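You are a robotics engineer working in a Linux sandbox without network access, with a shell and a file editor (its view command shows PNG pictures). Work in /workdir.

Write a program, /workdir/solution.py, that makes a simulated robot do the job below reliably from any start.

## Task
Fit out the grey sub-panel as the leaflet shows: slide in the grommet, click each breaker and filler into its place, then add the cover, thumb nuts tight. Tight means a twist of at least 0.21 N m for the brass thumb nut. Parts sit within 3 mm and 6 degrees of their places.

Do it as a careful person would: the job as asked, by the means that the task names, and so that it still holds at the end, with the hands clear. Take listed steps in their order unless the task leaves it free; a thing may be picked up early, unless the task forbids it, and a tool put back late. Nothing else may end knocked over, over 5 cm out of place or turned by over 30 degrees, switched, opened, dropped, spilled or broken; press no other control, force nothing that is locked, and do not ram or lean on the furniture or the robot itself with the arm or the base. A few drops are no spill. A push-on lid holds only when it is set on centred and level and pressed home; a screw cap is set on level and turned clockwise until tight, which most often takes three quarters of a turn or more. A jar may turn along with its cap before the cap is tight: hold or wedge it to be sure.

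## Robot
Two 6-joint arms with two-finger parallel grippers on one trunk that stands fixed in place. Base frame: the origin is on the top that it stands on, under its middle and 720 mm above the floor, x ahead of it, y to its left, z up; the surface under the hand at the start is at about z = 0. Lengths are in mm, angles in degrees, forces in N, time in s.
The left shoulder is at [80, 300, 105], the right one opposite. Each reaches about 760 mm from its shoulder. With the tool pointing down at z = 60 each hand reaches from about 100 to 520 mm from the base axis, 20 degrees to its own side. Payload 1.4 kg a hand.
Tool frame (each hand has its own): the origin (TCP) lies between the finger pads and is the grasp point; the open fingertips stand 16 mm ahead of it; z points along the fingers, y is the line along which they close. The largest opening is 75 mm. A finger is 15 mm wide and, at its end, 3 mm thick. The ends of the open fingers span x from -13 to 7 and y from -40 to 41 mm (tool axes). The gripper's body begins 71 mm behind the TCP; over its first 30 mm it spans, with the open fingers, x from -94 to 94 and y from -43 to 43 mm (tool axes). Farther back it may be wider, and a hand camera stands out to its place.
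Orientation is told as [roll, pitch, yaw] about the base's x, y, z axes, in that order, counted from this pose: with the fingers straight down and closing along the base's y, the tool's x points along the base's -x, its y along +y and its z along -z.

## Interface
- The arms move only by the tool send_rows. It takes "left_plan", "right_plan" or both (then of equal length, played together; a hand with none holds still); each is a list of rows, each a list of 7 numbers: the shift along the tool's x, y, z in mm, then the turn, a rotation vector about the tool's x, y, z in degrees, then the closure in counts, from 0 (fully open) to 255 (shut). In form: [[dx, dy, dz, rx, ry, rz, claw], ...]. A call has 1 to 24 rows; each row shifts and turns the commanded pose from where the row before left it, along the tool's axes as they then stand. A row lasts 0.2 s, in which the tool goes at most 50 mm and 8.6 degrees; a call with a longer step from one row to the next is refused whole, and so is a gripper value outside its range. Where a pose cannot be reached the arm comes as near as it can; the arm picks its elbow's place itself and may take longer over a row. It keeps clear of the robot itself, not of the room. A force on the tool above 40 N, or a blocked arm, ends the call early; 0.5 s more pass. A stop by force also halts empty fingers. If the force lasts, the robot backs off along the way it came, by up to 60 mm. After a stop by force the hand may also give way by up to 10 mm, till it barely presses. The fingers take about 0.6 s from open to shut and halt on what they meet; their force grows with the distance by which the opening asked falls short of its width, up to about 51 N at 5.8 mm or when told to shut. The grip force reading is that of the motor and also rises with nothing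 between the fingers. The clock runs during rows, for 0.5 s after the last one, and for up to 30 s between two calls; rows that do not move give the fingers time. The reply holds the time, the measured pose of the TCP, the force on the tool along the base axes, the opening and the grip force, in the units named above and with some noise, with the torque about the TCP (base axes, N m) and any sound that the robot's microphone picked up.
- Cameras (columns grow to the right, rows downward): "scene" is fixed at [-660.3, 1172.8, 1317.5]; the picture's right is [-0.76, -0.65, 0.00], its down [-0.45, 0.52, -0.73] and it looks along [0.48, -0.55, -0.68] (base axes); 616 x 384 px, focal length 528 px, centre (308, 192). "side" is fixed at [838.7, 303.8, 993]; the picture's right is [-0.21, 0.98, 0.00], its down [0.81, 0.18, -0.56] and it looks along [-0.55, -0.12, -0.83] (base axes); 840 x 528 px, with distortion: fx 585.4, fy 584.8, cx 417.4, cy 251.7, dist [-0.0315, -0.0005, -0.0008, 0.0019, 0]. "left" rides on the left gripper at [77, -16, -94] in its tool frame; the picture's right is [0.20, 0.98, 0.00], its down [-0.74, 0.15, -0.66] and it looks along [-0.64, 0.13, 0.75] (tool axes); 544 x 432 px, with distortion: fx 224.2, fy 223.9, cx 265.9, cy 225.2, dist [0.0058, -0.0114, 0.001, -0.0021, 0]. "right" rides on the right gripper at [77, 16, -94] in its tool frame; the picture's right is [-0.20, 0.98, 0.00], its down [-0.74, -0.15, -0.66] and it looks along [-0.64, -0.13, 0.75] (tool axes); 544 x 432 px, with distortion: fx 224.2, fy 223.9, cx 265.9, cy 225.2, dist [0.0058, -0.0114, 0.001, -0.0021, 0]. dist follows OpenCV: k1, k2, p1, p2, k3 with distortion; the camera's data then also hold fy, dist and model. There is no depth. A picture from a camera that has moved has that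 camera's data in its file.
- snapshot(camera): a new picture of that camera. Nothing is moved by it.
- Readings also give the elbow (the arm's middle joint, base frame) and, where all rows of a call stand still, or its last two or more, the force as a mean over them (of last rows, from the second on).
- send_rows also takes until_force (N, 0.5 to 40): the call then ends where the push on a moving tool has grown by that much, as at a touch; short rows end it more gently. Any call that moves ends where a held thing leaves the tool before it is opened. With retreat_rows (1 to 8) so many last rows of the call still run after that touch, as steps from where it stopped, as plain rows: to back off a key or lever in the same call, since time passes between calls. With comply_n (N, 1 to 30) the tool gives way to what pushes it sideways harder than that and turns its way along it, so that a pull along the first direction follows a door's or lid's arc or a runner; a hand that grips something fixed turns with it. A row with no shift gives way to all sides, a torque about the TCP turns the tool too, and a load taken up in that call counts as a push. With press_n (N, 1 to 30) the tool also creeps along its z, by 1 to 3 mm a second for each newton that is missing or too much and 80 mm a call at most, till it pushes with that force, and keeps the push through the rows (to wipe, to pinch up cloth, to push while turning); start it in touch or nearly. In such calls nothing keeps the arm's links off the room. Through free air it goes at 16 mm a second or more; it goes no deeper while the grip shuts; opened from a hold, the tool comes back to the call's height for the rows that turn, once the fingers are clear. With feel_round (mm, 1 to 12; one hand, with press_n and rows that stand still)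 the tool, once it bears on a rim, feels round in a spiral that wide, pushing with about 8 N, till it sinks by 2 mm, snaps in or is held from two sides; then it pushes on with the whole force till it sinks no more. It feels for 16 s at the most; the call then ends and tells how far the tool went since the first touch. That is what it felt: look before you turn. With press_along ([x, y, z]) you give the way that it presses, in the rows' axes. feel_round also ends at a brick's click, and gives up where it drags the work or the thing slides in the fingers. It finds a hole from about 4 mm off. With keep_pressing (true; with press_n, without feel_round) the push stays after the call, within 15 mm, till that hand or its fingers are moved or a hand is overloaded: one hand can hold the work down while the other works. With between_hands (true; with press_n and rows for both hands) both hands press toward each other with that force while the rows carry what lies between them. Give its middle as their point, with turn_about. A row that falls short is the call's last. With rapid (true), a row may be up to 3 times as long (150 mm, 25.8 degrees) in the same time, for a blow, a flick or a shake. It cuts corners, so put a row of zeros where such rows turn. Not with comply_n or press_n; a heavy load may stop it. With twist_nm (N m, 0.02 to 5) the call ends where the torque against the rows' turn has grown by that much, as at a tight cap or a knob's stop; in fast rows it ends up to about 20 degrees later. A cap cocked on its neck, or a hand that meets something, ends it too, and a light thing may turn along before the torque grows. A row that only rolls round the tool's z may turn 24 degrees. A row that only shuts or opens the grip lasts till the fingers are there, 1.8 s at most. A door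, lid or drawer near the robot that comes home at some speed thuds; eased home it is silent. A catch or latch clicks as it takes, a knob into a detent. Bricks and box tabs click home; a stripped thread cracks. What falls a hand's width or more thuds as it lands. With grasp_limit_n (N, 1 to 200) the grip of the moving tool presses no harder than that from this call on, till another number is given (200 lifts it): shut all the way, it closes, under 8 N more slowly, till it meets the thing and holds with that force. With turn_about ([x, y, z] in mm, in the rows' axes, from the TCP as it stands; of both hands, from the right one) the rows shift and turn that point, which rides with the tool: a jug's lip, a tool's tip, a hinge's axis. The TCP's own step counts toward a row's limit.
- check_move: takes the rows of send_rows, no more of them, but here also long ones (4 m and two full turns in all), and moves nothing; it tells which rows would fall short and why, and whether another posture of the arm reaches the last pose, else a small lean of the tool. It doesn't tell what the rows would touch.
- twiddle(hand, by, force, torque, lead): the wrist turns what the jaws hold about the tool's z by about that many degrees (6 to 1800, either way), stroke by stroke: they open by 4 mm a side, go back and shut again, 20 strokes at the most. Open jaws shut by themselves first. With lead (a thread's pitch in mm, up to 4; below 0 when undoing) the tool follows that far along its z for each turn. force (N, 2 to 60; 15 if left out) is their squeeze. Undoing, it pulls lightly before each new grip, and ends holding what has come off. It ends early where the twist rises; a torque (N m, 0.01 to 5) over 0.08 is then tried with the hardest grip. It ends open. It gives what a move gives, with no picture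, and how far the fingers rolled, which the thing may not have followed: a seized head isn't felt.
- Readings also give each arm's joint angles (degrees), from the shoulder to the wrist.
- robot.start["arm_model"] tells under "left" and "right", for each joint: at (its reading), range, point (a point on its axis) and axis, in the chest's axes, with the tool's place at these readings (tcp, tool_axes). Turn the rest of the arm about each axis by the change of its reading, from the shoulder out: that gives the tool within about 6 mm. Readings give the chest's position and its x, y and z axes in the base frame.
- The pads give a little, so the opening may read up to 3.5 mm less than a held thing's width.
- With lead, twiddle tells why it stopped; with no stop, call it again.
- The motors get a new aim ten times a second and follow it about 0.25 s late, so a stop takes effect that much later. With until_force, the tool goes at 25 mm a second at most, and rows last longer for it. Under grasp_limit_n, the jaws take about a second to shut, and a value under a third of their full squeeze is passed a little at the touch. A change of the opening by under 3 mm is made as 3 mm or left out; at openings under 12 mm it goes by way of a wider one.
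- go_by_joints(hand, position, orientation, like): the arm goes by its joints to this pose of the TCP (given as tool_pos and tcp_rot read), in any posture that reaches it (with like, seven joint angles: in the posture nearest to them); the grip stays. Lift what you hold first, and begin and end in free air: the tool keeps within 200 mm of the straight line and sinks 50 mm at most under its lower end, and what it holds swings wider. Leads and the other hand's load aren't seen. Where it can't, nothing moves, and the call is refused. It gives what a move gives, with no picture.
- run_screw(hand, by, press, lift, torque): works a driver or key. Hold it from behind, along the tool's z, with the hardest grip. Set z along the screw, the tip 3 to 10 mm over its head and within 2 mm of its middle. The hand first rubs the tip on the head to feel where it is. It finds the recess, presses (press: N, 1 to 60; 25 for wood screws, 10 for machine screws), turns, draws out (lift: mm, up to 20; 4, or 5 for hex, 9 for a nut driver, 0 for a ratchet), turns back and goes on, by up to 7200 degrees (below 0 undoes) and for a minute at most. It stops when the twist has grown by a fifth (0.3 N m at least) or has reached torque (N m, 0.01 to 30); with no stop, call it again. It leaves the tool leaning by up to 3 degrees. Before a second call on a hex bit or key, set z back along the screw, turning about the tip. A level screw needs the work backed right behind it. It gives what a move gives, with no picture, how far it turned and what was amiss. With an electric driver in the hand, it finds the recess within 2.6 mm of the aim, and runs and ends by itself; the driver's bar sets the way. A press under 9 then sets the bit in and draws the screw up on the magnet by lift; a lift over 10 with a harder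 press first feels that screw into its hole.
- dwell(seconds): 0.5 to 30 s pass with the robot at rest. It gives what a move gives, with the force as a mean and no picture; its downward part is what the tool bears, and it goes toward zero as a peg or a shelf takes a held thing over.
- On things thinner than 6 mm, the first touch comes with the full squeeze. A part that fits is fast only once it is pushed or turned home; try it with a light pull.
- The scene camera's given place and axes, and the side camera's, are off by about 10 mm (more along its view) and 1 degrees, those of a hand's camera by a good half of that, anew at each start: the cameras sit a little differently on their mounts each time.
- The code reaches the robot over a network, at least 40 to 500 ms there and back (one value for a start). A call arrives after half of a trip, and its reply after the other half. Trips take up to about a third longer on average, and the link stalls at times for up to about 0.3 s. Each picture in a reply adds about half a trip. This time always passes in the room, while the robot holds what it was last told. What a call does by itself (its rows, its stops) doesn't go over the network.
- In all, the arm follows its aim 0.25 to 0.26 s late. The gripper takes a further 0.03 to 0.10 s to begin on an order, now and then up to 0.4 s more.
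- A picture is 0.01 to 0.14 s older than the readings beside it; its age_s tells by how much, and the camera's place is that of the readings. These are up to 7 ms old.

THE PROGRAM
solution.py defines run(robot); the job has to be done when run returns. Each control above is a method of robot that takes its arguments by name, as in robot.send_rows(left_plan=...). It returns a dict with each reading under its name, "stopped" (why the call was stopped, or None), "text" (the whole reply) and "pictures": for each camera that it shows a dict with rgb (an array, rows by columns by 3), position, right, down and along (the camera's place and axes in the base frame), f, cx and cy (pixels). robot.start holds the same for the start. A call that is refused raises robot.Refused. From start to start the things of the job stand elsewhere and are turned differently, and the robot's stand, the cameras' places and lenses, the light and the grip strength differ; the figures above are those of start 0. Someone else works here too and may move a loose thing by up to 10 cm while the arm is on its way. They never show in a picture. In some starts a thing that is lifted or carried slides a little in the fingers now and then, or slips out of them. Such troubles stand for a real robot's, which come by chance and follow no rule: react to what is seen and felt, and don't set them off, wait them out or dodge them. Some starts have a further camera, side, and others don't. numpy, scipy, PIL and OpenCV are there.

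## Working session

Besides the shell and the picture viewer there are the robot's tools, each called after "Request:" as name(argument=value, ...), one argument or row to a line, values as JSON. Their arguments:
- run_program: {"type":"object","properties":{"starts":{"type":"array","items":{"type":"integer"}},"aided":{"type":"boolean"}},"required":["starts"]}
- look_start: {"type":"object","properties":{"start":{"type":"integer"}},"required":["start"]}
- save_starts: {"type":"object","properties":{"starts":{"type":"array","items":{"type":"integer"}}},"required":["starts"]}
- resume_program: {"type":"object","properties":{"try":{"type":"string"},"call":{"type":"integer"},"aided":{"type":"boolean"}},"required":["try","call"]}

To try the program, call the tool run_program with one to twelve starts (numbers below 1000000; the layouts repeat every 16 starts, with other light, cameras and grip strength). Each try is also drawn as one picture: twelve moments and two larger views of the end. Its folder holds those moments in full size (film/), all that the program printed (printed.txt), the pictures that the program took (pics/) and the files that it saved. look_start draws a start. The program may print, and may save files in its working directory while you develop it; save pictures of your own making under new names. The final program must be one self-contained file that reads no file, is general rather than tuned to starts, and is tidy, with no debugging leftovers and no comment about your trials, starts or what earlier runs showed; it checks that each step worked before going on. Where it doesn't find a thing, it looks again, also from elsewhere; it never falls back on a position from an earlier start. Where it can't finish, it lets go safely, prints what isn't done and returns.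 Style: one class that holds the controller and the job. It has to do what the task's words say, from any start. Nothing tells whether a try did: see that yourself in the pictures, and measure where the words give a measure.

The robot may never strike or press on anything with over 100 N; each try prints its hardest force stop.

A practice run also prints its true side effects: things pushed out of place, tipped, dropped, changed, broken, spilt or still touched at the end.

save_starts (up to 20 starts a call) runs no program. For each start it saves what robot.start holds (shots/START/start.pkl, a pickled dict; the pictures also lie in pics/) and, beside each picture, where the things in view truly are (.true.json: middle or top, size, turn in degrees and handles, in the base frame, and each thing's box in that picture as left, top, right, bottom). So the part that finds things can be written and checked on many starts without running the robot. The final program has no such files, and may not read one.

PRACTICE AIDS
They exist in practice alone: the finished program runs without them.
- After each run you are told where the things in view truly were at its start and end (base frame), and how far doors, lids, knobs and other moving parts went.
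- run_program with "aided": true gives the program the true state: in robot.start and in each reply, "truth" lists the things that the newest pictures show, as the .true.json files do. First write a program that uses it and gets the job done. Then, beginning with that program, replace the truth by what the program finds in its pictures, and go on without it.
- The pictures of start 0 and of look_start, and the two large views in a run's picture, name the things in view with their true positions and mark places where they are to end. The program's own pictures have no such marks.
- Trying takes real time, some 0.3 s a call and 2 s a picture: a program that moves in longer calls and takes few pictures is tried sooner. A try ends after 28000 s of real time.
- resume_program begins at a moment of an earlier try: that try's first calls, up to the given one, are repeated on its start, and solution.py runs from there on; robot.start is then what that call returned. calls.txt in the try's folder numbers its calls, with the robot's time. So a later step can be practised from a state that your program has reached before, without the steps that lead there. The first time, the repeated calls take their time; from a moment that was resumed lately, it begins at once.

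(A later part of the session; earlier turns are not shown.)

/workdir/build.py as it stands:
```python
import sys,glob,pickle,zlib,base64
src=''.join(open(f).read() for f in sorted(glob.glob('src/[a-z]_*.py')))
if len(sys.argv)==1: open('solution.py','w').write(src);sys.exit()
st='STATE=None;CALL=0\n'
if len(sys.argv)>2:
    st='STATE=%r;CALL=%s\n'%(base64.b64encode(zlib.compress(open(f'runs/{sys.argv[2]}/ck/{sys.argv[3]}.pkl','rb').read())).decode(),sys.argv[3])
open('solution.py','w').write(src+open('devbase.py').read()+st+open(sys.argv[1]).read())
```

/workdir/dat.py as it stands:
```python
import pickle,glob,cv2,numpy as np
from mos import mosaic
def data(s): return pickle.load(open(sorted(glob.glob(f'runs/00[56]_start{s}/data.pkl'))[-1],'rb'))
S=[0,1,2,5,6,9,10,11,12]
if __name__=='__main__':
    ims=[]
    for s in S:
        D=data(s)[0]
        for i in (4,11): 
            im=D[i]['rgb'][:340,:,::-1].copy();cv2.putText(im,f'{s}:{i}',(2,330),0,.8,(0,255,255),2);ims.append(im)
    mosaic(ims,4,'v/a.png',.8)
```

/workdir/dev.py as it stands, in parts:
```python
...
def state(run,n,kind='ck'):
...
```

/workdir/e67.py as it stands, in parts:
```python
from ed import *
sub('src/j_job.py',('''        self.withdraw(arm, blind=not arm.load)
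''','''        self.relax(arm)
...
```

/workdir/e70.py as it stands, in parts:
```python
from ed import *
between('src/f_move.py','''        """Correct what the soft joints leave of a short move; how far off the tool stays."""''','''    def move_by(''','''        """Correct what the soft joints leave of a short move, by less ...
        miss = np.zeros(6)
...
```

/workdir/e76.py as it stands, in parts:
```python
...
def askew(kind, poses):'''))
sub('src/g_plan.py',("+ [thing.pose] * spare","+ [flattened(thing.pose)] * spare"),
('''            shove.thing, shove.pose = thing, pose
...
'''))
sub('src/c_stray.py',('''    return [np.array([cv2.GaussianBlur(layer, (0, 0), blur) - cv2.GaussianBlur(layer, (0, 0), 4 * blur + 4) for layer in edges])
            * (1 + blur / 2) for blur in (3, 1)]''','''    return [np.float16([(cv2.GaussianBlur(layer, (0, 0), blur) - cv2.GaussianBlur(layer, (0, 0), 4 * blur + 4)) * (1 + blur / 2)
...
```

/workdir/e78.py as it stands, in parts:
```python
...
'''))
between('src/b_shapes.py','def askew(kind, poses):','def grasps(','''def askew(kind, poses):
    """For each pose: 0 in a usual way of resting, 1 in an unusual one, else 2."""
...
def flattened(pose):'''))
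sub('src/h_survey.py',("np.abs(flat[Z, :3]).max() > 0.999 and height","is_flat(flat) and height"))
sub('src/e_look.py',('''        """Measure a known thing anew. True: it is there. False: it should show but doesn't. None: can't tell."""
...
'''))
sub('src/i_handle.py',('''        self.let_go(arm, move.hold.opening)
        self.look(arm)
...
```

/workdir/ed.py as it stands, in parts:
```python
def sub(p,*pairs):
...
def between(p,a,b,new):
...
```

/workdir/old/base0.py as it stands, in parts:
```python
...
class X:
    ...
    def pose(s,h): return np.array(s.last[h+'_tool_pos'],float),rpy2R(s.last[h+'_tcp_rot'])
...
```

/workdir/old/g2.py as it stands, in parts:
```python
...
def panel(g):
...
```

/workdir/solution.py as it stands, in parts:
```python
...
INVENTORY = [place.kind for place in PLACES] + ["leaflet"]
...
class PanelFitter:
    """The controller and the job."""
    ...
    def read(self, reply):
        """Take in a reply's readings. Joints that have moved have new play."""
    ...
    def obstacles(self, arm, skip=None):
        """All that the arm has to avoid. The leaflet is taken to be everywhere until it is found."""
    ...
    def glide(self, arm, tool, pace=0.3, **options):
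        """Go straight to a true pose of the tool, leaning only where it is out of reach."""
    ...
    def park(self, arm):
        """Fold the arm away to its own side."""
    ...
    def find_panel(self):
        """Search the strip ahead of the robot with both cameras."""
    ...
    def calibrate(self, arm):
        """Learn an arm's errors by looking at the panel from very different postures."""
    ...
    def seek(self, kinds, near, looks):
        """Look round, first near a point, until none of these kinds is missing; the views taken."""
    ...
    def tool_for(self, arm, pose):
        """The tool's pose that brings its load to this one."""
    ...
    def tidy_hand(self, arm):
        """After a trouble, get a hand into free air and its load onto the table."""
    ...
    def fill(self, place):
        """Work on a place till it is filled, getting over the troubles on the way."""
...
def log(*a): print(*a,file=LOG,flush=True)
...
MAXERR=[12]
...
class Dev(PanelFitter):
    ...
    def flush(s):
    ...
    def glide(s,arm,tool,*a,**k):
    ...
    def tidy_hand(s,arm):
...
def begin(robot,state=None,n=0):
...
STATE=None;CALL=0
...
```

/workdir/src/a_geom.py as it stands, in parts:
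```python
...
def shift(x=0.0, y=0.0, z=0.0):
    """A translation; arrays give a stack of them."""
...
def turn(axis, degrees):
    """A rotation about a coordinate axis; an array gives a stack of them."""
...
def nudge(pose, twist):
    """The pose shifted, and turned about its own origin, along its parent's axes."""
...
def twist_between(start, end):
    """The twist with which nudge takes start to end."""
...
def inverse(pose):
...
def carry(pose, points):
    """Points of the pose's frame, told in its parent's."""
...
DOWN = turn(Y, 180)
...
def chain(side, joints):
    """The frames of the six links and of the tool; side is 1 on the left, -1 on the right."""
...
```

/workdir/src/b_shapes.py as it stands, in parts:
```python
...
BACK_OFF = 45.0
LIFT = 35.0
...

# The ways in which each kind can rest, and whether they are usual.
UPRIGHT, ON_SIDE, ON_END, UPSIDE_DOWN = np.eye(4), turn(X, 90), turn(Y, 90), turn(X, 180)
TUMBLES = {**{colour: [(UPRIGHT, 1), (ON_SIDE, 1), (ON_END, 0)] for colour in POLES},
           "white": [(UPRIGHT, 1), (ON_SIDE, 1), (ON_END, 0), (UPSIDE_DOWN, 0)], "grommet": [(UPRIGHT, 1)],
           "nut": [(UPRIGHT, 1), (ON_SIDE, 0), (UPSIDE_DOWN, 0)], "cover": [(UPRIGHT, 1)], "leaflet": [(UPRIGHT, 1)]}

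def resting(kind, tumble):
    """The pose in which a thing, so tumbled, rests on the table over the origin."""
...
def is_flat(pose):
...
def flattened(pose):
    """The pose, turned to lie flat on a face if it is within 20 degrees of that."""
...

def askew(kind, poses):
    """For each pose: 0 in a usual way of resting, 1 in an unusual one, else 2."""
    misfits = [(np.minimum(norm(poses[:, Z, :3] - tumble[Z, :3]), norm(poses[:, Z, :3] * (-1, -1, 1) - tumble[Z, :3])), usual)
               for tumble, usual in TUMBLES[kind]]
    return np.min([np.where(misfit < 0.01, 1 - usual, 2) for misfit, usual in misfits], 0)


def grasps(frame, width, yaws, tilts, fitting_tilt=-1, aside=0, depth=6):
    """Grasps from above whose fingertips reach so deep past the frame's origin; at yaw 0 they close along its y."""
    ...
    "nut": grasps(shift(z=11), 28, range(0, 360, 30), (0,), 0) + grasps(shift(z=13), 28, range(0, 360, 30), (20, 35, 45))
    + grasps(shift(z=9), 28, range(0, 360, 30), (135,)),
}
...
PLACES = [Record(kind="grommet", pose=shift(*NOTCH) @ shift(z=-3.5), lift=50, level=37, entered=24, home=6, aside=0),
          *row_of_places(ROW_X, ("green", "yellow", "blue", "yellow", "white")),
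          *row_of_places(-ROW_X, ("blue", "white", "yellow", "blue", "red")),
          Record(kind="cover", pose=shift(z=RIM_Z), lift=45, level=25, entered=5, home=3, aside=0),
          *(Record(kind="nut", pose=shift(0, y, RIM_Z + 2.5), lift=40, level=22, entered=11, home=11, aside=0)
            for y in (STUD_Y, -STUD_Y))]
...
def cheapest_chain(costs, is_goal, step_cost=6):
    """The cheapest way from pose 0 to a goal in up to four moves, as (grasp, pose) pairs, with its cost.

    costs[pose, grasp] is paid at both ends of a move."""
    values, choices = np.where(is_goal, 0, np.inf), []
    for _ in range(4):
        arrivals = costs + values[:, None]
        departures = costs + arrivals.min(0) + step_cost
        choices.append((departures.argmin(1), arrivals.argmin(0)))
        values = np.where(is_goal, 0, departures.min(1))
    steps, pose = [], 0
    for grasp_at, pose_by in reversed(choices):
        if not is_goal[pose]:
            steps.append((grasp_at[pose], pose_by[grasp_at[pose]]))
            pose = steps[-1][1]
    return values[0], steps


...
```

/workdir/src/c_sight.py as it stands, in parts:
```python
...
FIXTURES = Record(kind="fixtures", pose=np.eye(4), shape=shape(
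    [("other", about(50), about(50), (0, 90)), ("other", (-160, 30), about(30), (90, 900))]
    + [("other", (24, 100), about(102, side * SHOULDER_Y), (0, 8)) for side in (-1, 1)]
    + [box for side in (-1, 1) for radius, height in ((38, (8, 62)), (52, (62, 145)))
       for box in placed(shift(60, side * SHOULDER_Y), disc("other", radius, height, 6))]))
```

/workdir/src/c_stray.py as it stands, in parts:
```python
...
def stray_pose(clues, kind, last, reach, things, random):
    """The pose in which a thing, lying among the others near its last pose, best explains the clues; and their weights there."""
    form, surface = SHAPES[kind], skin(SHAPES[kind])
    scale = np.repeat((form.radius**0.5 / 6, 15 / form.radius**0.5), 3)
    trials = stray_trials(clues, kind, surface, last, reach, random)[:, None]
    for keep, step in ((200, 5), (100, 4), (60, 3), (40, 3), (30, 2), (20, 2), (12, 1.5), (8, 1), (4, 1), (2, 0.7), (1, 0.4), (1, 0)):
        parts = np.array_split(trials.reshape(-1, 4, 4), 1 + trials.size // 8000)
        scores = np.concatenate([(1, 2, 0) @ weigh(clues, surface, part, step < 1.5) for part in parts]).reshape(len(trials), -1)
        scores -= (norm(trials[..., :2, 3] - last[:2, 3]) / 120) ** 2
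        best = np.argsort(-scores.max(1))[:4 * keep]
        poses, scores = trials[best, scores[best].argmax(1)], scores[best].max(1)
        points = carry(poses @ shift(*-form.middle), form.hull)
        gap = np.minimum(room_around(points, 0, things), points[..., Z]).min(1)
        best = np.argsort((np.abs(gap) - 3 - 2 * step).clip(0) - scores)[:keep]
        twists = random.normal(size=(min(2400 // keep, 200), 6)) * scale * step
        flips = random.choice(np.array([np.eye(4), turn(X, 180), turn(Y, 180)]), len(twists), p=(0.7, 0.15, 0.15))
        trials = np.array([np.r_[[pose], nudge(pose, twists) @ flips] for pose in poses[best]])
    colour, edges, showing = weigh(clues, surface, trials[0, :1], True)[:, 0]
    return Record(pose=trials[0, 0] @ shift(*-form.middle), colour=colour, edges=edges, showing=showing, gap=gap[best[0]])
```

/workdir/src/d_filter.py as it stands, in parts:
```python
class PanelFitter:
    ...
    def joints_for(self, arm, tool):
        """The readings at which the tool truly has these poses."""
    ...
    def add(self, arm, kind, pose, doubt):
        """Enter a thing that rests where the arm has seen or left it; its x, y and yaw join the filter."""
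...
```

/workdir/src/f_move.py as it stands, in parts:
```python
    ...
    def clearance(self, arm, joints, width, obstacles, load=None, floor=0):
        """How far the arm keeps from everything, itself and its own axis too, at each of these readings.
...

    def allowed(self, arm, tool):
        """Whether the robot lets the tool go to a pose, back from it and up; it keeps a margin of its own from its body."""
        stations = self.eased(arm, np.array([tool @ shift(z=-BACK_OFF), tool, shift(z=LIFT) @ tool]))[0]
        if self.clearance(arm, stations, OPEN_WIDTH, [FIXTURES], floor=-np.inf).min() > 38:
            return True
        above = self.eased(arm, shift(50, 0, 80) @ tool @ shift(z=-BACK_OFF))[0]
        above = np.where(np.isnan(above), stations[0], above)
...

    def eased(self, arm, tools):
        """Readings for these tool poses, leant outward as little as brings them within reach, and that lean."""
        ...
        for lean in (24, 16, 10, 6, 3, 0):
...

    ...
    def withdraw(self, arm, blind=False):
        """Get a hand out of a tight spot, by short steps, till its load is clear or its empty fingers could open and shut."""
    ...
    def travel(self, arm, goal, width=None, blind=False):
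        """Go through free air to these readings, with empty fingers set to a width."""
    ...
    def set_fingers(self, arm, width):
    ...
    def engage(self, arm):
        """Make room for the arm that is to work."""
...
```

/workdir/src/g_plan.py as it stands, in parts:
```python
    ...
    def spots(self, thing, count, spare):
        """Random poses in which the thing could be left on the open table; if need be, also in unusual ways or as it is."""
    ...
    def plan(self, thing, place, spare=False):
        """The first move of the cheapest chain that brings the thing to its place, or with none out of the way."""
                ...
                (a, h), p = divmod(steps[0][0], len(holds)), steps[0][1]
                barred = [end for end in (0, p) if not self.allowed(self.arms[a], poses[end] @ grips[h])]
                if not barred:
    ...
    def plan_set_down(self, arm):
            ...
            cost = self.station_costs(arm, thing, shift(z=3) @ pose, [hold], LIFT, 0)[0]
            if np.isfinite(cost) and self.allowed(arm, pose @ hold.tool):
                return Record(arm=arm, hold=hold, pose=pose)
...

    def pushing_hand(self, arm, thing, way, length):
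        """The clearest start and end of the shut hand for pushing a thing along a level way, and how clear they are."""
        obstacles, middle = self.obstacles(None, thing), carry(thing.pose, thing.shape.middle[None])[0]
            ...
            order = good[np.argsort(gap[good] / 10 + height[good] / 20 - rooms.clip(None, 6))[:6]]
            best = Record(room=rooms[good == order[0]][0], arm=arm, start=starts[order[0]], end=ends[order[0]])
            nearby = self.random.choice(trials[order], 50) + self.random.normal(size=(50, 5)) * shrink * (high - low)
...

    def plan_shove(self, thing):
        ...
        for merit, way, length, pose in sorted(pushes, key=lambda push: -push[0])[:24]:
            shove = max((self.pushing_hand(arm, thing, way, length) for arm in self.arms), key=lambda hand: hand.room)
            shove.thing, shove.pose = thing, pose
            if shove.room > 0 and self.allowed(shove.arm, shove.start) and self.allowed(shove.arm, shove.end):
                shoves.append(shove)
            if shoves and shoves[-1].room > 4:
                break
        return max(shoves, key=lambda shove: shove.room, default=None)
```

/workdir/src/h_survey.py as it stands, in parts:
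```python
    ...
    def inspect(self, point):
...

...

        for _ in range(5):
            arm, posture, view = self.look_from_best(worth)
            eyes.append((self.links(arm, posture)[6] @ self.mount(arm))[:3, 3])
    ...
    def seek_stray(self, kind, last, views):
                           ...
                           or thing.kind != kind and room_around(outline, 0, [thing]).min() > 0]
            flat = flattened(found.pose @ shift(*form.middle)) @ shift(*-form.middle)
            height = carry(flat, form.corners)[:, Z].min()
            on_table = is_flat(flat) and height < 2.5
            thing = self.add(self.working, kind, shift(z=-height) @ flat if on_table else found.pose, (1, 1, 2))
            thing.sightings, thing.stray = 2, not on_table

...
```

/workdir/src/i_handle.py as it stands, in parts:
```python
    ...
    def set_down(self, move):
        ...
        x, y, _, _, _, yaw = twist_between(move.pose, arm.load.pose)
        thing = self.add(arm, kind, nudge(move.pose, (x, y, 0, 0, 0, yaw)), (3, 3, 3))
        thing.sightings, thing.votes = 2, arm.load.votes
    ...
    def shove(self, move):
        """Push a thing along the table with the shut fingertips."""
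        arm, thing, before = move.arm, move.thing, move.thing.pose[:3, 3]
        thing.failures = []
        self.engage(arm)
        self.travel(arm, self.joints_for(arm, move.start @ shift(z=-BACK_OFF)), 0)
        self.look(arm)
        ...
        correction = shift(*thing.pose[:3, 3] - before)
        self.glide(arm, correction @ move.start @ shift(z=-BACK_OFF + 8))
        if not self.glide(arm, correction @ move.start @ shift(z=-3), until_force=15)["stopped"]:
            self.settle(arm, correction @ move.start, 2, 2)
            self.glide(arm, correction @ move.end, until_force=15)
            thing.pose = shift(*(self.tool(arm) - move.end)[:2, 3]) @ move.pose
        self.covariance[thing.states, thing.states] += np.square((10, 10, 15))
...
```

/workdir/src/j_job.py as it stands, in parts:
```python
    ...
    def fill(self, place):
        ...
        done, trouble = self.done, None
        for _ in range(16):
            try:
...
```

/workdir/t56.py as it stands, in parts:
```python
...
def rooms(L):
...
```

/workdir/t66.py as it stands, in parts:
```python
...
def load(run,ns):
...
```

```bash
cd /workdir; cp -r src old/src_ctx10; grep -n "TUMBLES\|flattened\|is_flat\|askew(" src/*.py | cut -c1-170; cat > e80.py <<'E'
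from ed import *
sub('src/c_stray.py',("""        flips = random.choice(np.array([np.eye(4), turn(X, 180), turn(Y, 180)]), len(twists), p=(0.7, 0.15, 0.15))
""","""        flips = random.choice(np.array([UPRIGHT, UPSIDE_DOWN, DOWN]), len(twists), p=(1, 0, 0) if kind == "cover" else (0.7, 0.15, 0.15))
"""))
sub('src/b_shapes.py',
('''"nut": [(UPRIGHT, 1), (ON_SIDE, 0), (UPSIDE_DOWN, 0)], "cover": [(UPRIGHT, 1)], "leaflet": [(UPRIGHT, 1)]}''',
 '''"nut": [(UPRIGHT, 1), (LEAN, 0), (ON_SIDE, 0), (LEAN @ ON_SIDE, 0), (UPSIDE_DOWN, 0)],
           "cover": [(UPRIGHT, 1)], "leaflet": [(UPRIGHT, 1)]}'''),
('''# The ways in which each kind can rest, and whether they are usual.
UPRIGHT, ON_SIDE, ON_END, UPSIDE_DOWN = np.eye(4), turn(X, 90), turn(Y, 90), turn(X, 180)''',
'''# The ways in which each kind can be left on the table, and whether they are usual. From a lean it rights itself.
UPRIGHT, LEAN, ON_SIDE, ON_END, UPSIDE_DOWN = np.eye(4), turn(X, 12), turn(X, 90), turn(Y, 90), turn(X, 180)'''),
('''def askew(kind, poses):''','''def settled(form, pose):
    """The pose, flattened about the thing's middle and let down onto the table."""
    flat = flattened(pose @ shift(*form.middle)) @ shift(*-form.middle)
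    return shift(z=-carry(flat, form.corners)[:, Z].min()) @ flat


def askew(kind, poses):'''))
sub('src/h_survey.py',('''            flat = flattened(found.pose @ shift(*form.middle)) @ shift(*-form.middle)
            height = carry(flat, form.corners)[:, Z].min()
            on_table = is_flat(flat) and height < 2.5
            thing = self.add(self.working, kind, shift(z=-height) @ flat if on_table else found.pose, (1, 1, 2))
''','''            pose = found.pose @ turn(Z, np.degrees(np.arctan2(-found.pose[Z, X], found.pose[Z, Y])) * (kind == "nut"))
            flat = settled(form, pose)
            on_table = is_flat(flat) and (pose - flat)[Z] @ (*form.middle, 1) < 2.5
            thing = self.add(self.working, kind, flat if on_table else pose, (1, 1, 2))
'''))
sub('src/i_handle.py',('''self.add(arm, kind, nudge(move.pose, (x, y, 0, 0, 0, yaw)), (3, 3, 3))''','''self.add(arm, kind, settled(arm.load.shape, nudge(move.pose, (x, y, 0, 0, 0, yaw))), (3, 3, 3))'''))
between('src/f_move.py','    def allowed(self','    def eased(self','''    def allowed(self, arm, tools, opening):
        """Whether the robot lets the tool go through these poses. It keeps a margin between its body and the fingers as they stand."""
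        stations = self.eased(arm, np.array(tools))[0]
        if self.clearance(arm, stations, opening, [FIXTURES], floor=-np.inf).min() > 38:
            return True
        if not arm.load and abs(arm.width - opening) > 6:
            self.withdraw(arm)
            self.set_fingers(arm, opening)
        above = self.eased(arm, shift(50, 0, 80) @ tools[0])[0]
        above = np.where(np.isnan(above), stations[0], above)
        tools = chain(arm.side, np.r_[np.linspace(arm.joints, above, 14), stations])[:, 6]
        rows = twist_between(np.eye(4), inverse(tools[:-1]) @ tools[1:])
        text = self.robot.check_move(**{arm.name + "_plan": [[*map(float, row), 0] for row in rows]})["text"]
        short = max(map(int, re.findall(r"\\d+", text.split("(")[0])), default=0)
        return "no clear posture" not in text and (short <= len(rows) - len(stations) or "robot's body" not in text)

    def may_handle(self, arm, pose, hold):
        """Whether the robot lets the hand take or leave a thing at this pose."""
        tool = pose @ hold.tool
        return self.allowed(arm, [tool @ shift(z=-BACK_OFF), tool, shift(z=LIFT) @ tool], hold.opening)

''')
sub('src/g_plan.py',('not self.allowed(self.arms[a], poses[end] @ grips[h])','not self.may_handle(self.arms[a], poses[end], holds[h])'),
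('self.allowed(arm, pose @ hold.tool)','self.may_handle(arm, pose, hold)'),
('''best = Record(room=rooms[good == order[0]][0], arm=arm, start=starts[order[0]], end=ends[order[0]])''',
 '''best = Record(room=rooms[good == order[0]][0], arm=arm, stations=[station[order[0]] for station in stations])'''),
('"""The clearest start and end of the shut hand for','"""The clearest poses of the shut hand for'),
('''            shove = max((self.pushing_hand(arm, thing, way, length) for arm in self.arms), key=lambda hand: hand.room)
            shove.thing, shove.pose = thing, pose
            if shove.room > 0 and self.allowed(shove.arm, shove.start) and self.allowed(shove.arm, shove.end):
                shoves.append(shove)
            if shoves and shoves[-1].room > 4:
                break
''','''            for shove in (self.pushing_hand(arm, thing, way, length) for arm in self.arms):
                shove.thing, shove.pose = thing, pose
                shoves += [shove] * int(shove.room > 0 and self.allowed(shove.arm, shove.stations, 0))
            if any(shove.room > 4 for shove in shoves):
                break
'''))
sub('src/i_handle.py',('''        thing.failures = []
        self.engage(arm)
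        self.travel(arm, self.joints_for(arm, move.start @ shift(z=-BACK_OFF)), 0)''','''        backed, start, _, end, _ = move.stations
        thing.failures = []
        self.engage(arm)
        self.travel(arm, self.joints_for(arm, backed), 0)'''),
('correction @ move.start @ shift(z=-BACK_OFF + 8)','correction @ backed @ shift(z=8)'),
('correction @ move.start @ shift(z=-3)','correction @ start @ shift(z=-3)'),
('correction @ move.start, 2','correction @ start, 2'),('correction @ move.end','correction @ end'),('self.tool(arm) - move.end','self.tool(arm) - end'))
sub('src/j_job.py',('for _ in range(16):','for _ in range(24):'))
E
python3 e80.py; cat ed.py; grep -n "move.start\|move.end" src/*; sed -n '/def discover/,/def admit/p' src/e_look.py
```

```text
src/b_shapes.py:178:TUMBLES = {**{colour: [(UPRIGHT, 1), (ON_SIDE, 1), (ON_END, 0)] for colour in POLES},
src/b_shapes.py:190:def is_flat(pose):
src/b_shapes.py:194:def flattened(pose):
src/b_shapes.py:200:def askew(kind, poses):
src/b_shapes.py:203:               for tumble, usual in TUMBLES[kind]]
src/e_look.py:71:        if thing.kind in GRASPS and askew(thing.kind, thing.pose[None])[0] == 2:
src/e_look.py:113:        return [kind for kind in TUMBLES if known.count(kind) < INVENTORY.count(kind)]
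src/e_look.py:117:        for kind, tumbles in TUMBLES.items():
src/g_plan.py:32:        tumbles = [tumble for tumble, usual in TUMBLES[thing.kind] if usual or spare] + [flattened(thing.pose)] * spare
src/g_plan.py:65:        extra[1:] += 8 * askew(thing.kind, poses[1:])[:, None, None]
src/g_plan.py:99:        ways = np.abs(norm(tools[:, :3, 3] - self.tool(arm)[:3, 3]) - 160) + 300 * (1 - poses[:, Z, Z]) + 600 * askew(thing.kind, poses)
src/h_survey.py:149:            flat = flattened(found.pose @ shift(*form.middle)) @ shift(*-form.middle)
src/h_survey.py:151:            on_table = is_flat(flat) and height < 2.5
src/i_handle.py:100:        if not is_flat(thing.pose):
def sub(p,*pairs):
    s=open(p).read()
    for a,b in pairs:
        assert a in s,(p,a);s=s.replace(a,b)
    open(p,'w').write(s)
def between(p,a,b,new):
    s=open(p).read();i=s.index(a);j=s.index(b,i) if b else len(s);open(p,'w').write(s[:i]+new+s[j:])
    def discover(self, view):
        """Enter what the picture shows and the map lacks, from the thickest unexplained patch on."""
        height, width = view.clear.shape
        pixels = np.transpose(grid(np.arange(0, width, 4.0), np.arange(0, height, 4.0)))
        untried, changed = np.ones((height // 4, width // 4), np.uint8), True
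        for _ in range(12):
            if changed:
                scenery = [thing for thing in self.scenery(view) if not getattr(thing, "misses", 0)] + self.surroundings()
                whole = chart(view, pixels, scenery)
                distance = norm(on_level(view, whole.pixels, 15) - view.camera[:3, 3])
                cells = tuple((whole.pixels // 4).astype(int).T[::-1])
                odd = np.zeros_like(untried)
                odd[cells] = (whole.explained < 0.35) & (distance < SIGHT + 40)
            thickness = (cv2.distanceTransform(odd, cv2.DIST_L2, 3) * untried)[cells] - 0.5
            thickness *= np.where(thickness > 1, 4 * distance / view.lens["f"], 0)
            if thickness.max() < 5 or not self.missing():
                return
            seed = whole.pixels[thickness.argmax()]
            radius = (1.5 * thickness.max() + 12) * view.lens["f"] / distance[thickness.argmax()] / 4
            cv2.circle(untried, tuple(map(int, seed // 4)), int(radius), 0, -1)
            guesses = self.shortlist(view, list(self.guesses(view, seed, scenery)))
            changed = any(self.admit(view, guess.kind, guess.pose) for guess in guesses)

    def admit(self, view, kind, pose):
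```

```bash
cd /workdir; export OMP_NUM_THREADS=1 OPENBLAS_NUM_THREADS=1; sed -n 115,122p src/e_look.py; for r in 135 138; do grep -n "^CK\|^TAKE nut\|^SHOVE nut\|no way" runs/032_start$r/log.txt | tail -34 | head -12 | cut -c1-110; done
```

```text
    def guesses(self, view, seed, scenery):
        """What could rest where a pixel looks, and how much of the picture each guess explains."""
        for kind, tumbles in TUMBLES.items():
            form = SHAPES[kind]
            spot = on_level(view, seed[None], min(form.middle[Z], 25))[0]
            reach = min(1.6 * form.radius + 10, form.radius + 50) * view.lens["f"] / norm(spot - view.camera[:3, 3])
            window = np.clip([seed - reach, seed + reach], 0, view.clear.shape[::-1])
            patch = chart(view, np.transpose(grid(*np.linspace(*window, 22).T)), scenery)
1835:TAKE nut42 left tilt 0 w 28 at [293. 630.   0.   0.   0. -49.] -> [299. 237.  58.   0.   0. 178.] last Tr
1954:CK 1408 advance 13 nut missing [] t2422 cpu 328
1955:TAKE nut44 left tilt 20 w 28 at [ 361.  722.    0.    0.    0. -120.] -> [ 340.  546.    0.    0.    0. -
1987:CK 1428 advance 13 nut missing [] t2450 cpu 329
1988:TAKE nut259 left tilt 0 w 28 at [ 341.  545.    0.    0.    0. -112.] -> [293.  31.  58.   0.   0.  -2.] 
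2014:CK 1443 tidy t2474 cpu 330
2015:CK 1443 advance 13 nut missing ['nut'] t2474 cpu 330
2048:TAKE nut260 right tilt 0 w 18 at [ 312.   41.   72.  103.   62. -104.] -> [191. -62.  13.  90.   0. 166.]
2081:CK 1493 advance 13 nut missing [] t2582 cpu 366
2082:SHOVE nut261 right at [190. -64.  13.  90.   0. 166.] -> [235. -65.  13.  90.   0. 166.] room 7.0
2096:CK 1501 advance 13 nut missing ['nut'] t2600 cpu 368
2099:SHOVE nut261 right at [251. -81.  13.  90.  -0. 150.] -> [ 262. -125.   13.   90.   -0.  150.] room 6.7
1517:CK 1007 advance 13 nut missing [] t1800 cpu 211
1518:ERR no way is found to bring a nut to its place 
1519:CK 1007 tidy t1800 cpu 212
1520:CK 1007 advance 13 nut missing [] t1800 cpu 212
1521:ERR no way is found to bring a nut to its place 
1522:CK 1007 tidy t1800 cpu 213
1523:CK 1007 advance 13 nut missing [] t1800 cpu 213
1524:ERR no way is found to bring a nut to its place 
1525:CK 1007 tidy t1800 cpu 215
1526:CK 1007 advance 13 nut missing [] t1800 cpu 215
1527:ERR no way is found to bring a nut to its place 
1528:CK 1007 tidy t1800 cpu 216
```

```bash
cd /workdir; export OMP_NUM_THREADS=1 OPENBLAS_NUM_THREADS=1; sed -n 123,128p src/e_look.py; cat > t90.py <<'E'
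from dev import *
import warnings;warnings.simplefilter('ignore')
def pose6(T): return np.r_[T[:3,3],Rotation.from_matrix(T[:3,:3]).as_euler('xyz',degrees=True)].round()
J=state('032_start138',1007);J.allowed=lambda *a:True;t=[t for t in J.things if t.kind=='nut'][0];place=PLACES[J.done];rng=np.random.default_rng(1);p0=t.pose
for trial in range(14):
    t.pose=p0
    if trial:
        sp=J.spots(t,200,False);T=sp[rng.integers(len(sp))];t.pose=shift(*T[:2,3])@turn(Z,rng.uniform(0,360))@resting('nut',(ON_SIDE,UPSIDE_DOWN)[trial%2])
    out=[str(pose6(t.pose))];t0=time.time()
    for step in range(7):
        m=J.plan(t,place,False) or J.plan(t,place,True)
        if not m: out.append('NONE');break
        out.append('%s%d/%d>%d(%.0f)'%(m.arm.name[0],m.hold.tilt,m.hold.width,abs(pose6(m.pose)[3]),m.cost))
        if m.last: break
        t.pose=settled(t.shape,m.pose)
    print(*out,'%.0fs'%(time.time()-t0),flush=True)
E
python3 t90.py
```

```text
            telling = patch.likeness[:, NUMBER.get(kind, form.material[0])] - patch.explained
            if (telling > 0.5).sum() > (2 if form.radius < 100 else 25):
                for tumble, usual in tumbles:
                    pose, gain = best_rest(view, patch, form, resting(kind, tumble), spot[:2], self.random)
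                    rays = rays_of(view, seed + 3.0 * np.array([(0, 0), (0, 1), (0, -1), (1, 0), (-1, 0)]))
                    if np.isfinite(cast(view.camera[:3, 3], rays, gather([Record(shape=form, pose=pose)]))[0]).any():
[163. 538.  18. 180.   0.  54.] NONE 1s
[153. 799.  18. 180.   0. -18.] NONE 0s
[280. 123.  13.  90.   0.  52.] r45/28>12(33) l0/28>0(9) 2s
[414.  64.  18. 180.   0. 112.] NONE 0s
[390. 763.  13.  90.   0. 152.] l135/28>90(64) r45/28>12(34) l0/28>0(9) 4s
[349. -60.  18. 180.   0. 147.] l0/26>102(99) r45/28>12(34) l0/28>0(9) 2s
[ 167.  604.   13.   90.    0. -162.] l0/18>90(67) l45/28>12(34) l0/28>0(9) 3s
[345. -72.  18. 180.   0. -89.] l0/26>102(100) r135/28>90(58) l45/28>12(33) l0/28>0(9) 5s
[ 332.  -54.   13.   90.    0. -166.] l45/28>12(34) l0/28>0(9) 2s
[271.  63.  18. 180.   0. -76.] l0/26>102(94) l45/28>12(33) l0/28>0(9) 2s
[264. -74.  13.  90.   0. 109.] r135/28>90(58) l45/28>12(33) l0/28>0(9) 3s
[305. 570.  18. 180.   0.  48.] NONE 1s
[219.  29.  13.  90.   0. 145.] l0/26>12(44) l0/28>0(9) 2s
[477. 479.  18. 180.   0.  94.] NONE 1s
```

```bash
cd /workdir; export OMP_NUM_THREADS=1 OPENBLAS_NUM_THREADS=1; cat > e81.py <<'E'
from ed import *
sub('src/b_shapes.py',
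('''"nut": [(UPRIGHT, 1), (LEAN, 0), (ON_SIDE, 0), (LEAN @ ON_SIDE, 0), (UPSIDE_DOWN, 0)],
           "cover": [(UPRIGHT, 1)], "leaflet": [(UPRIGHT, 1)]}''',
'''"nut": [(UPRIGHT, 1), (ON_SIDE, 0), (UPSIDE_DOWN, 0)], "cover": [(UPRIGHT, 1)], "leaflet": [(UPRIGHT, 1)]}

# Left leaning like this, a thing rights itself; so the hand need not lean as far to turn it over.
LEANS = {"nut": [turn(X, 15), turn(X, 105)]}'''),
('''# The ways in which each kind can be left on the table, and whether they are usual. From a lean it rights itself.
UPRIGHT, LEAN, ON_SIDE, ON_END, UPSIDE_DOWN = np.eye(4), turn(X, 12), turn(X, 90), turn(Y, 90), turn(X, 180)''',
'''# The ways in which each kind can rest, and whether they are usual.
UPRIGHT, ON_SIDE, ON_END, UPSIDE_DOWN = np.eye(4), turn(X, 90), turn(Y, 90), turn(X, 180)'''),
('''    + grasps(shift(z=9), 28, range(0, 360, 30), (135,)),''',
'''    + grasps(shift(z=13), 28, (90, 270), (50, 55, 70, 90, 110)) + grasps(shift(z=8), 28, (90, 270), (140, 145, 160, 180), depth=3),'''))
sub('src/g_plan.py',('''        tumbles = [tumble for tumble, usual in TUMBLES[thing.kind] if usual or spare] + [flattened(thing.pose)] * spare
''','''        tumbles = [tumble for tumble, usual in TUMBLES[thing.kind] if usual or spare]
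        tumbles += [flattened(thing.pose), *LEANS.get(thing.kind, [])] * spare
'''))
E
python3 e81.py; python3 t90.py
```

```text
[163. 538.  18. 180.   0.  54.] NONE 1s
[153. 799.  18. 180.   0. -18.] l140/28>105(120) l55/28>15(51) l0/28>0(9) 2s
[219. 104.  13.  90.   0.  52.] r45/28>15(49) l0/28>0(9) 1s
[179. 636.  18. 180.   0. 112.] NONE 3s
[337. 126.  13.  90.   0. 152.] l90/28>90(73) r45/28>15(49) l0/28>0(9) 4s
[470.  33.  18. 180.   0. 147.] NONE 1s
[ 119.  461.   13.   90.    0. -162.] l55/28>15(51) l0/28>0(9) 2s
[174. 793.  18. 180.   0. -89.] l140/28>105(120) l45/28>15(51) l0/28>0(9) 3s
[ 405.  689.   13.   90.    0. -166.] l110/28>90(78) l50/28>15(51) l0/28>0(9) 4s
[159.  26.  18. 180.   0. -76.] NONE 1s
[267. 691.  13.  90.   0. 109.] l110/28>90(78) l55/28>15(51) l0/28>0(9) 4s
[267. 589.  18. 180.   0.  48.] l140/28>105(116) l55/28>15(51) l0/28>0(9) 3s
[460.  88.  13.  90.   0. 145.] l90/28>90(73) r50/28>15(49) l0/28>0(9) 4s
[474. 418.  18. 180.   0.  94.] NONE 1s
```

```bash
cd /workdir; export OMP_NUM_THREADS=1 OPENBLAS_NUM_THREADS=1; python3 - <<'E'
from ed import *
sub('src/b_shapes.py',('in up to four moves','in up to five moves'),('''    for _ in range(4):
        arrivals''','''    for _ in range(5):
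        arrivals'''))
E
sed -i 's/range(14)/range(24)/' t90.py; python3 t90.py
```

```text
[163. 538.  18. 180.   0.  54.] l180/28>180(142) l145/28>105(117) l90/28>90(76) l55/28>15(51) l0/28>0(9) 5s
[398. 581.  18. 180.   0. -18.] l160/28>180(142) l140/28>105(117) l90/28>90(75) l45/28>15(50) l0/28>0(9) 5s
[196. -23.  13.  90.   0.  52.] r55/28>15(49) l0/28>0(9) 2s
[291.  85.  18. 180.   0. 112.] l145/28>105(114) l55/28>15(49) l0/28>0(9) 3s
[453.  59.  13.  90.   0. 152.] l50/28>15(50) l0/28>0(9) 2s
[204. 790.  18. 180.   0. 147.] l160/28>180(146) l145/28>105(117) l55/28>15(52) l0/28>0(9) 4s
[ 114.  807.   13.   90.    0. -162.] l110/28>90(79) l55/28>15(50) l0/28>0(9) 3s
[377. 648.  18. 180.   0. -89.] l140/28>105(119) l90/28>90(75) l45/28>15(51) l0/28>0(9) 4s
[ 241.   67.   13.   90.    0. -166.] r90/28>90(73) r50/28>15(49) l0/28>0(9) 3s
[444. 144.  18. 180.   0. -76.] l140/28>105(115) l90/28>90(73) l50/28>15(50) l0/28>0(9) 4s
[303. 623.  13.  90.   0. 109.] l90/28>90(76) l55/28>15(51) l0/28>0(9) 3s
[392.  15.  18. 180.   0.  48.] r145/28>105(117) l110/28>90(73) r55/28>15(49) l0/28>0(9) 5s
[363. 131.  13.  90.   0. 145.] l90/28>90(73) r50/28>15(49) l0/28>0(9) 3s
[114. -42.  18. 180.   0.  94.] r145/28>105(116) l45/28>15(50) l0/28>0(9) 3s
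[261. -92.  13.  90.   0. -90.] l45/28>15(50) l0/28>0(9) 2s
[161. -80.  18. 180.   0. 175.] l140/28>105(116) l55/28>15(50) l0/28>0(9) 3s
[390. 644.  13.  90.   0.  -7.] l70/28>90(76) l55/28>15(52) l0/28>0(9) 3s
[ 421.  529.   18. -180.    0.  -99.] l140/28>105(117) l50/28>15(51) l0/28>0(9) 3s
[ 147.  134.   13.   90.    0. -165.] r110/28>90(74) l45/28>15(50) l0/28>0(9) 4s
[159. 774.  18. 180.   0.  58.] l140/28>105(119) l0/26>15(61) l0/28>0(9) 3s
[289.   2.  13.  90.   0. -11.] r50/28>15(49) l0/28>0(9) 2s
[145. 557.  18. 180.   0.  42.] l180/28>180(141) l140/28>105(116) l90/28>90(75) l50/28>15(50) l0/28>0(9) 5s
[ 330.  -43.   13.   90.    0. -136.] r55/28>15(50) l0/28>0(9) 2s
[ 450.  649.   18. -180.    0. -139.] l0/26>180(156) l145/28>105(117) l90/28>90(75) l55/28>15(50) l0/28>0(9) 7s
```

```bash
cd /workdir; cat > x9.py <<'E'
MAXERR[0]=14
PLACES[:]=PLACES[11:]+PLACES[:11]
def run(robot):
    rng=np.random.default_rng(int(robot.start['pictures']['left']['rgb'].sum()))
    dropped=set();old=PanelFitter.fit_in
    def fit_in(s,move,place):
        arm=move.arm
        if s.done not in dropped and place.kind=='nut':
            for _ in range(200):
                p=shift(*rng.uniform((-115,-135),(115,135))*(2 if rng.random()<.6 else 1),0)@s.panel.pose;T=move.pose.copy()
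                T[:2,3]=p[:2,3];T[Z,3]=rng.uniform(90,150);T=nudge(T,(0,0,0,*rng.normal(size=2)*25,0));q=s.eased(arm,s.tool_for(arm,T))[0]
                if np.isfinite(q).all() and s.clearance(arm,q[None],arm.width,s.obstacles(arm))[0]>20: break
            dropped.add(s.done);s.travel(arm,q);log('DROP',place.kind,(inverse(s.panel.pose)@T)[:3,3].round())
            s.set_fingers(arm,min(75,arm.width+12));s.glide(arm,shift(z=40)@s.tool(arm));s.set_fingers(arm,0)
        dropped.add(s.done)
        return old(s,move,place)
    PanelFitter.fit_in=fit_in
    J=begin(robot,STATE,CALL)
    try:
        if not STATE:
            J.find_panel()
            for arm in J.arms: J.calibrate(arm)
            J.seek(INVENTORY,None,40)
        else:
            dropped.add(J.done);J.tidy_hand(J.working)
        for place in PLACES[J.done:3]: J.fill(place)
        for arm in J.arms: J.park(arm)
    except Exception: J.flush();log(traceback.format_exc());print('FAILED',end=' ')
    print('done',J.done,'calls',J.robot.n,'cpu %.0f'%time.process_time(),'MB',__import__('resource').getrusage(0).ru_maxrss//1000)
E
sed -n 108,114p src/e_look.py; python3 build.py x9.py; python3 -c "import ast;ast.parse(open('solution.py').read())" && echo ok; rm -rf runs/026* runs/027* runs/028* runs/029*; df -h . | tail -1
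```

```text
    def missing(self):
        """The kinds of which fewer are known for sure than there have to be."""
        known = [thing.kind for thing in self.things if thing.sightings > 1 and not thing.misses]
        known += [arm.load.kind for arm in self.arms if arm.load] + INVENTORY[:self.done]
        return [kind for kind in TUMBLES if known.count(kind) < INVENTORY.count(kind)]

ok
/dev/vda        252G   29G   54G  35% /
```

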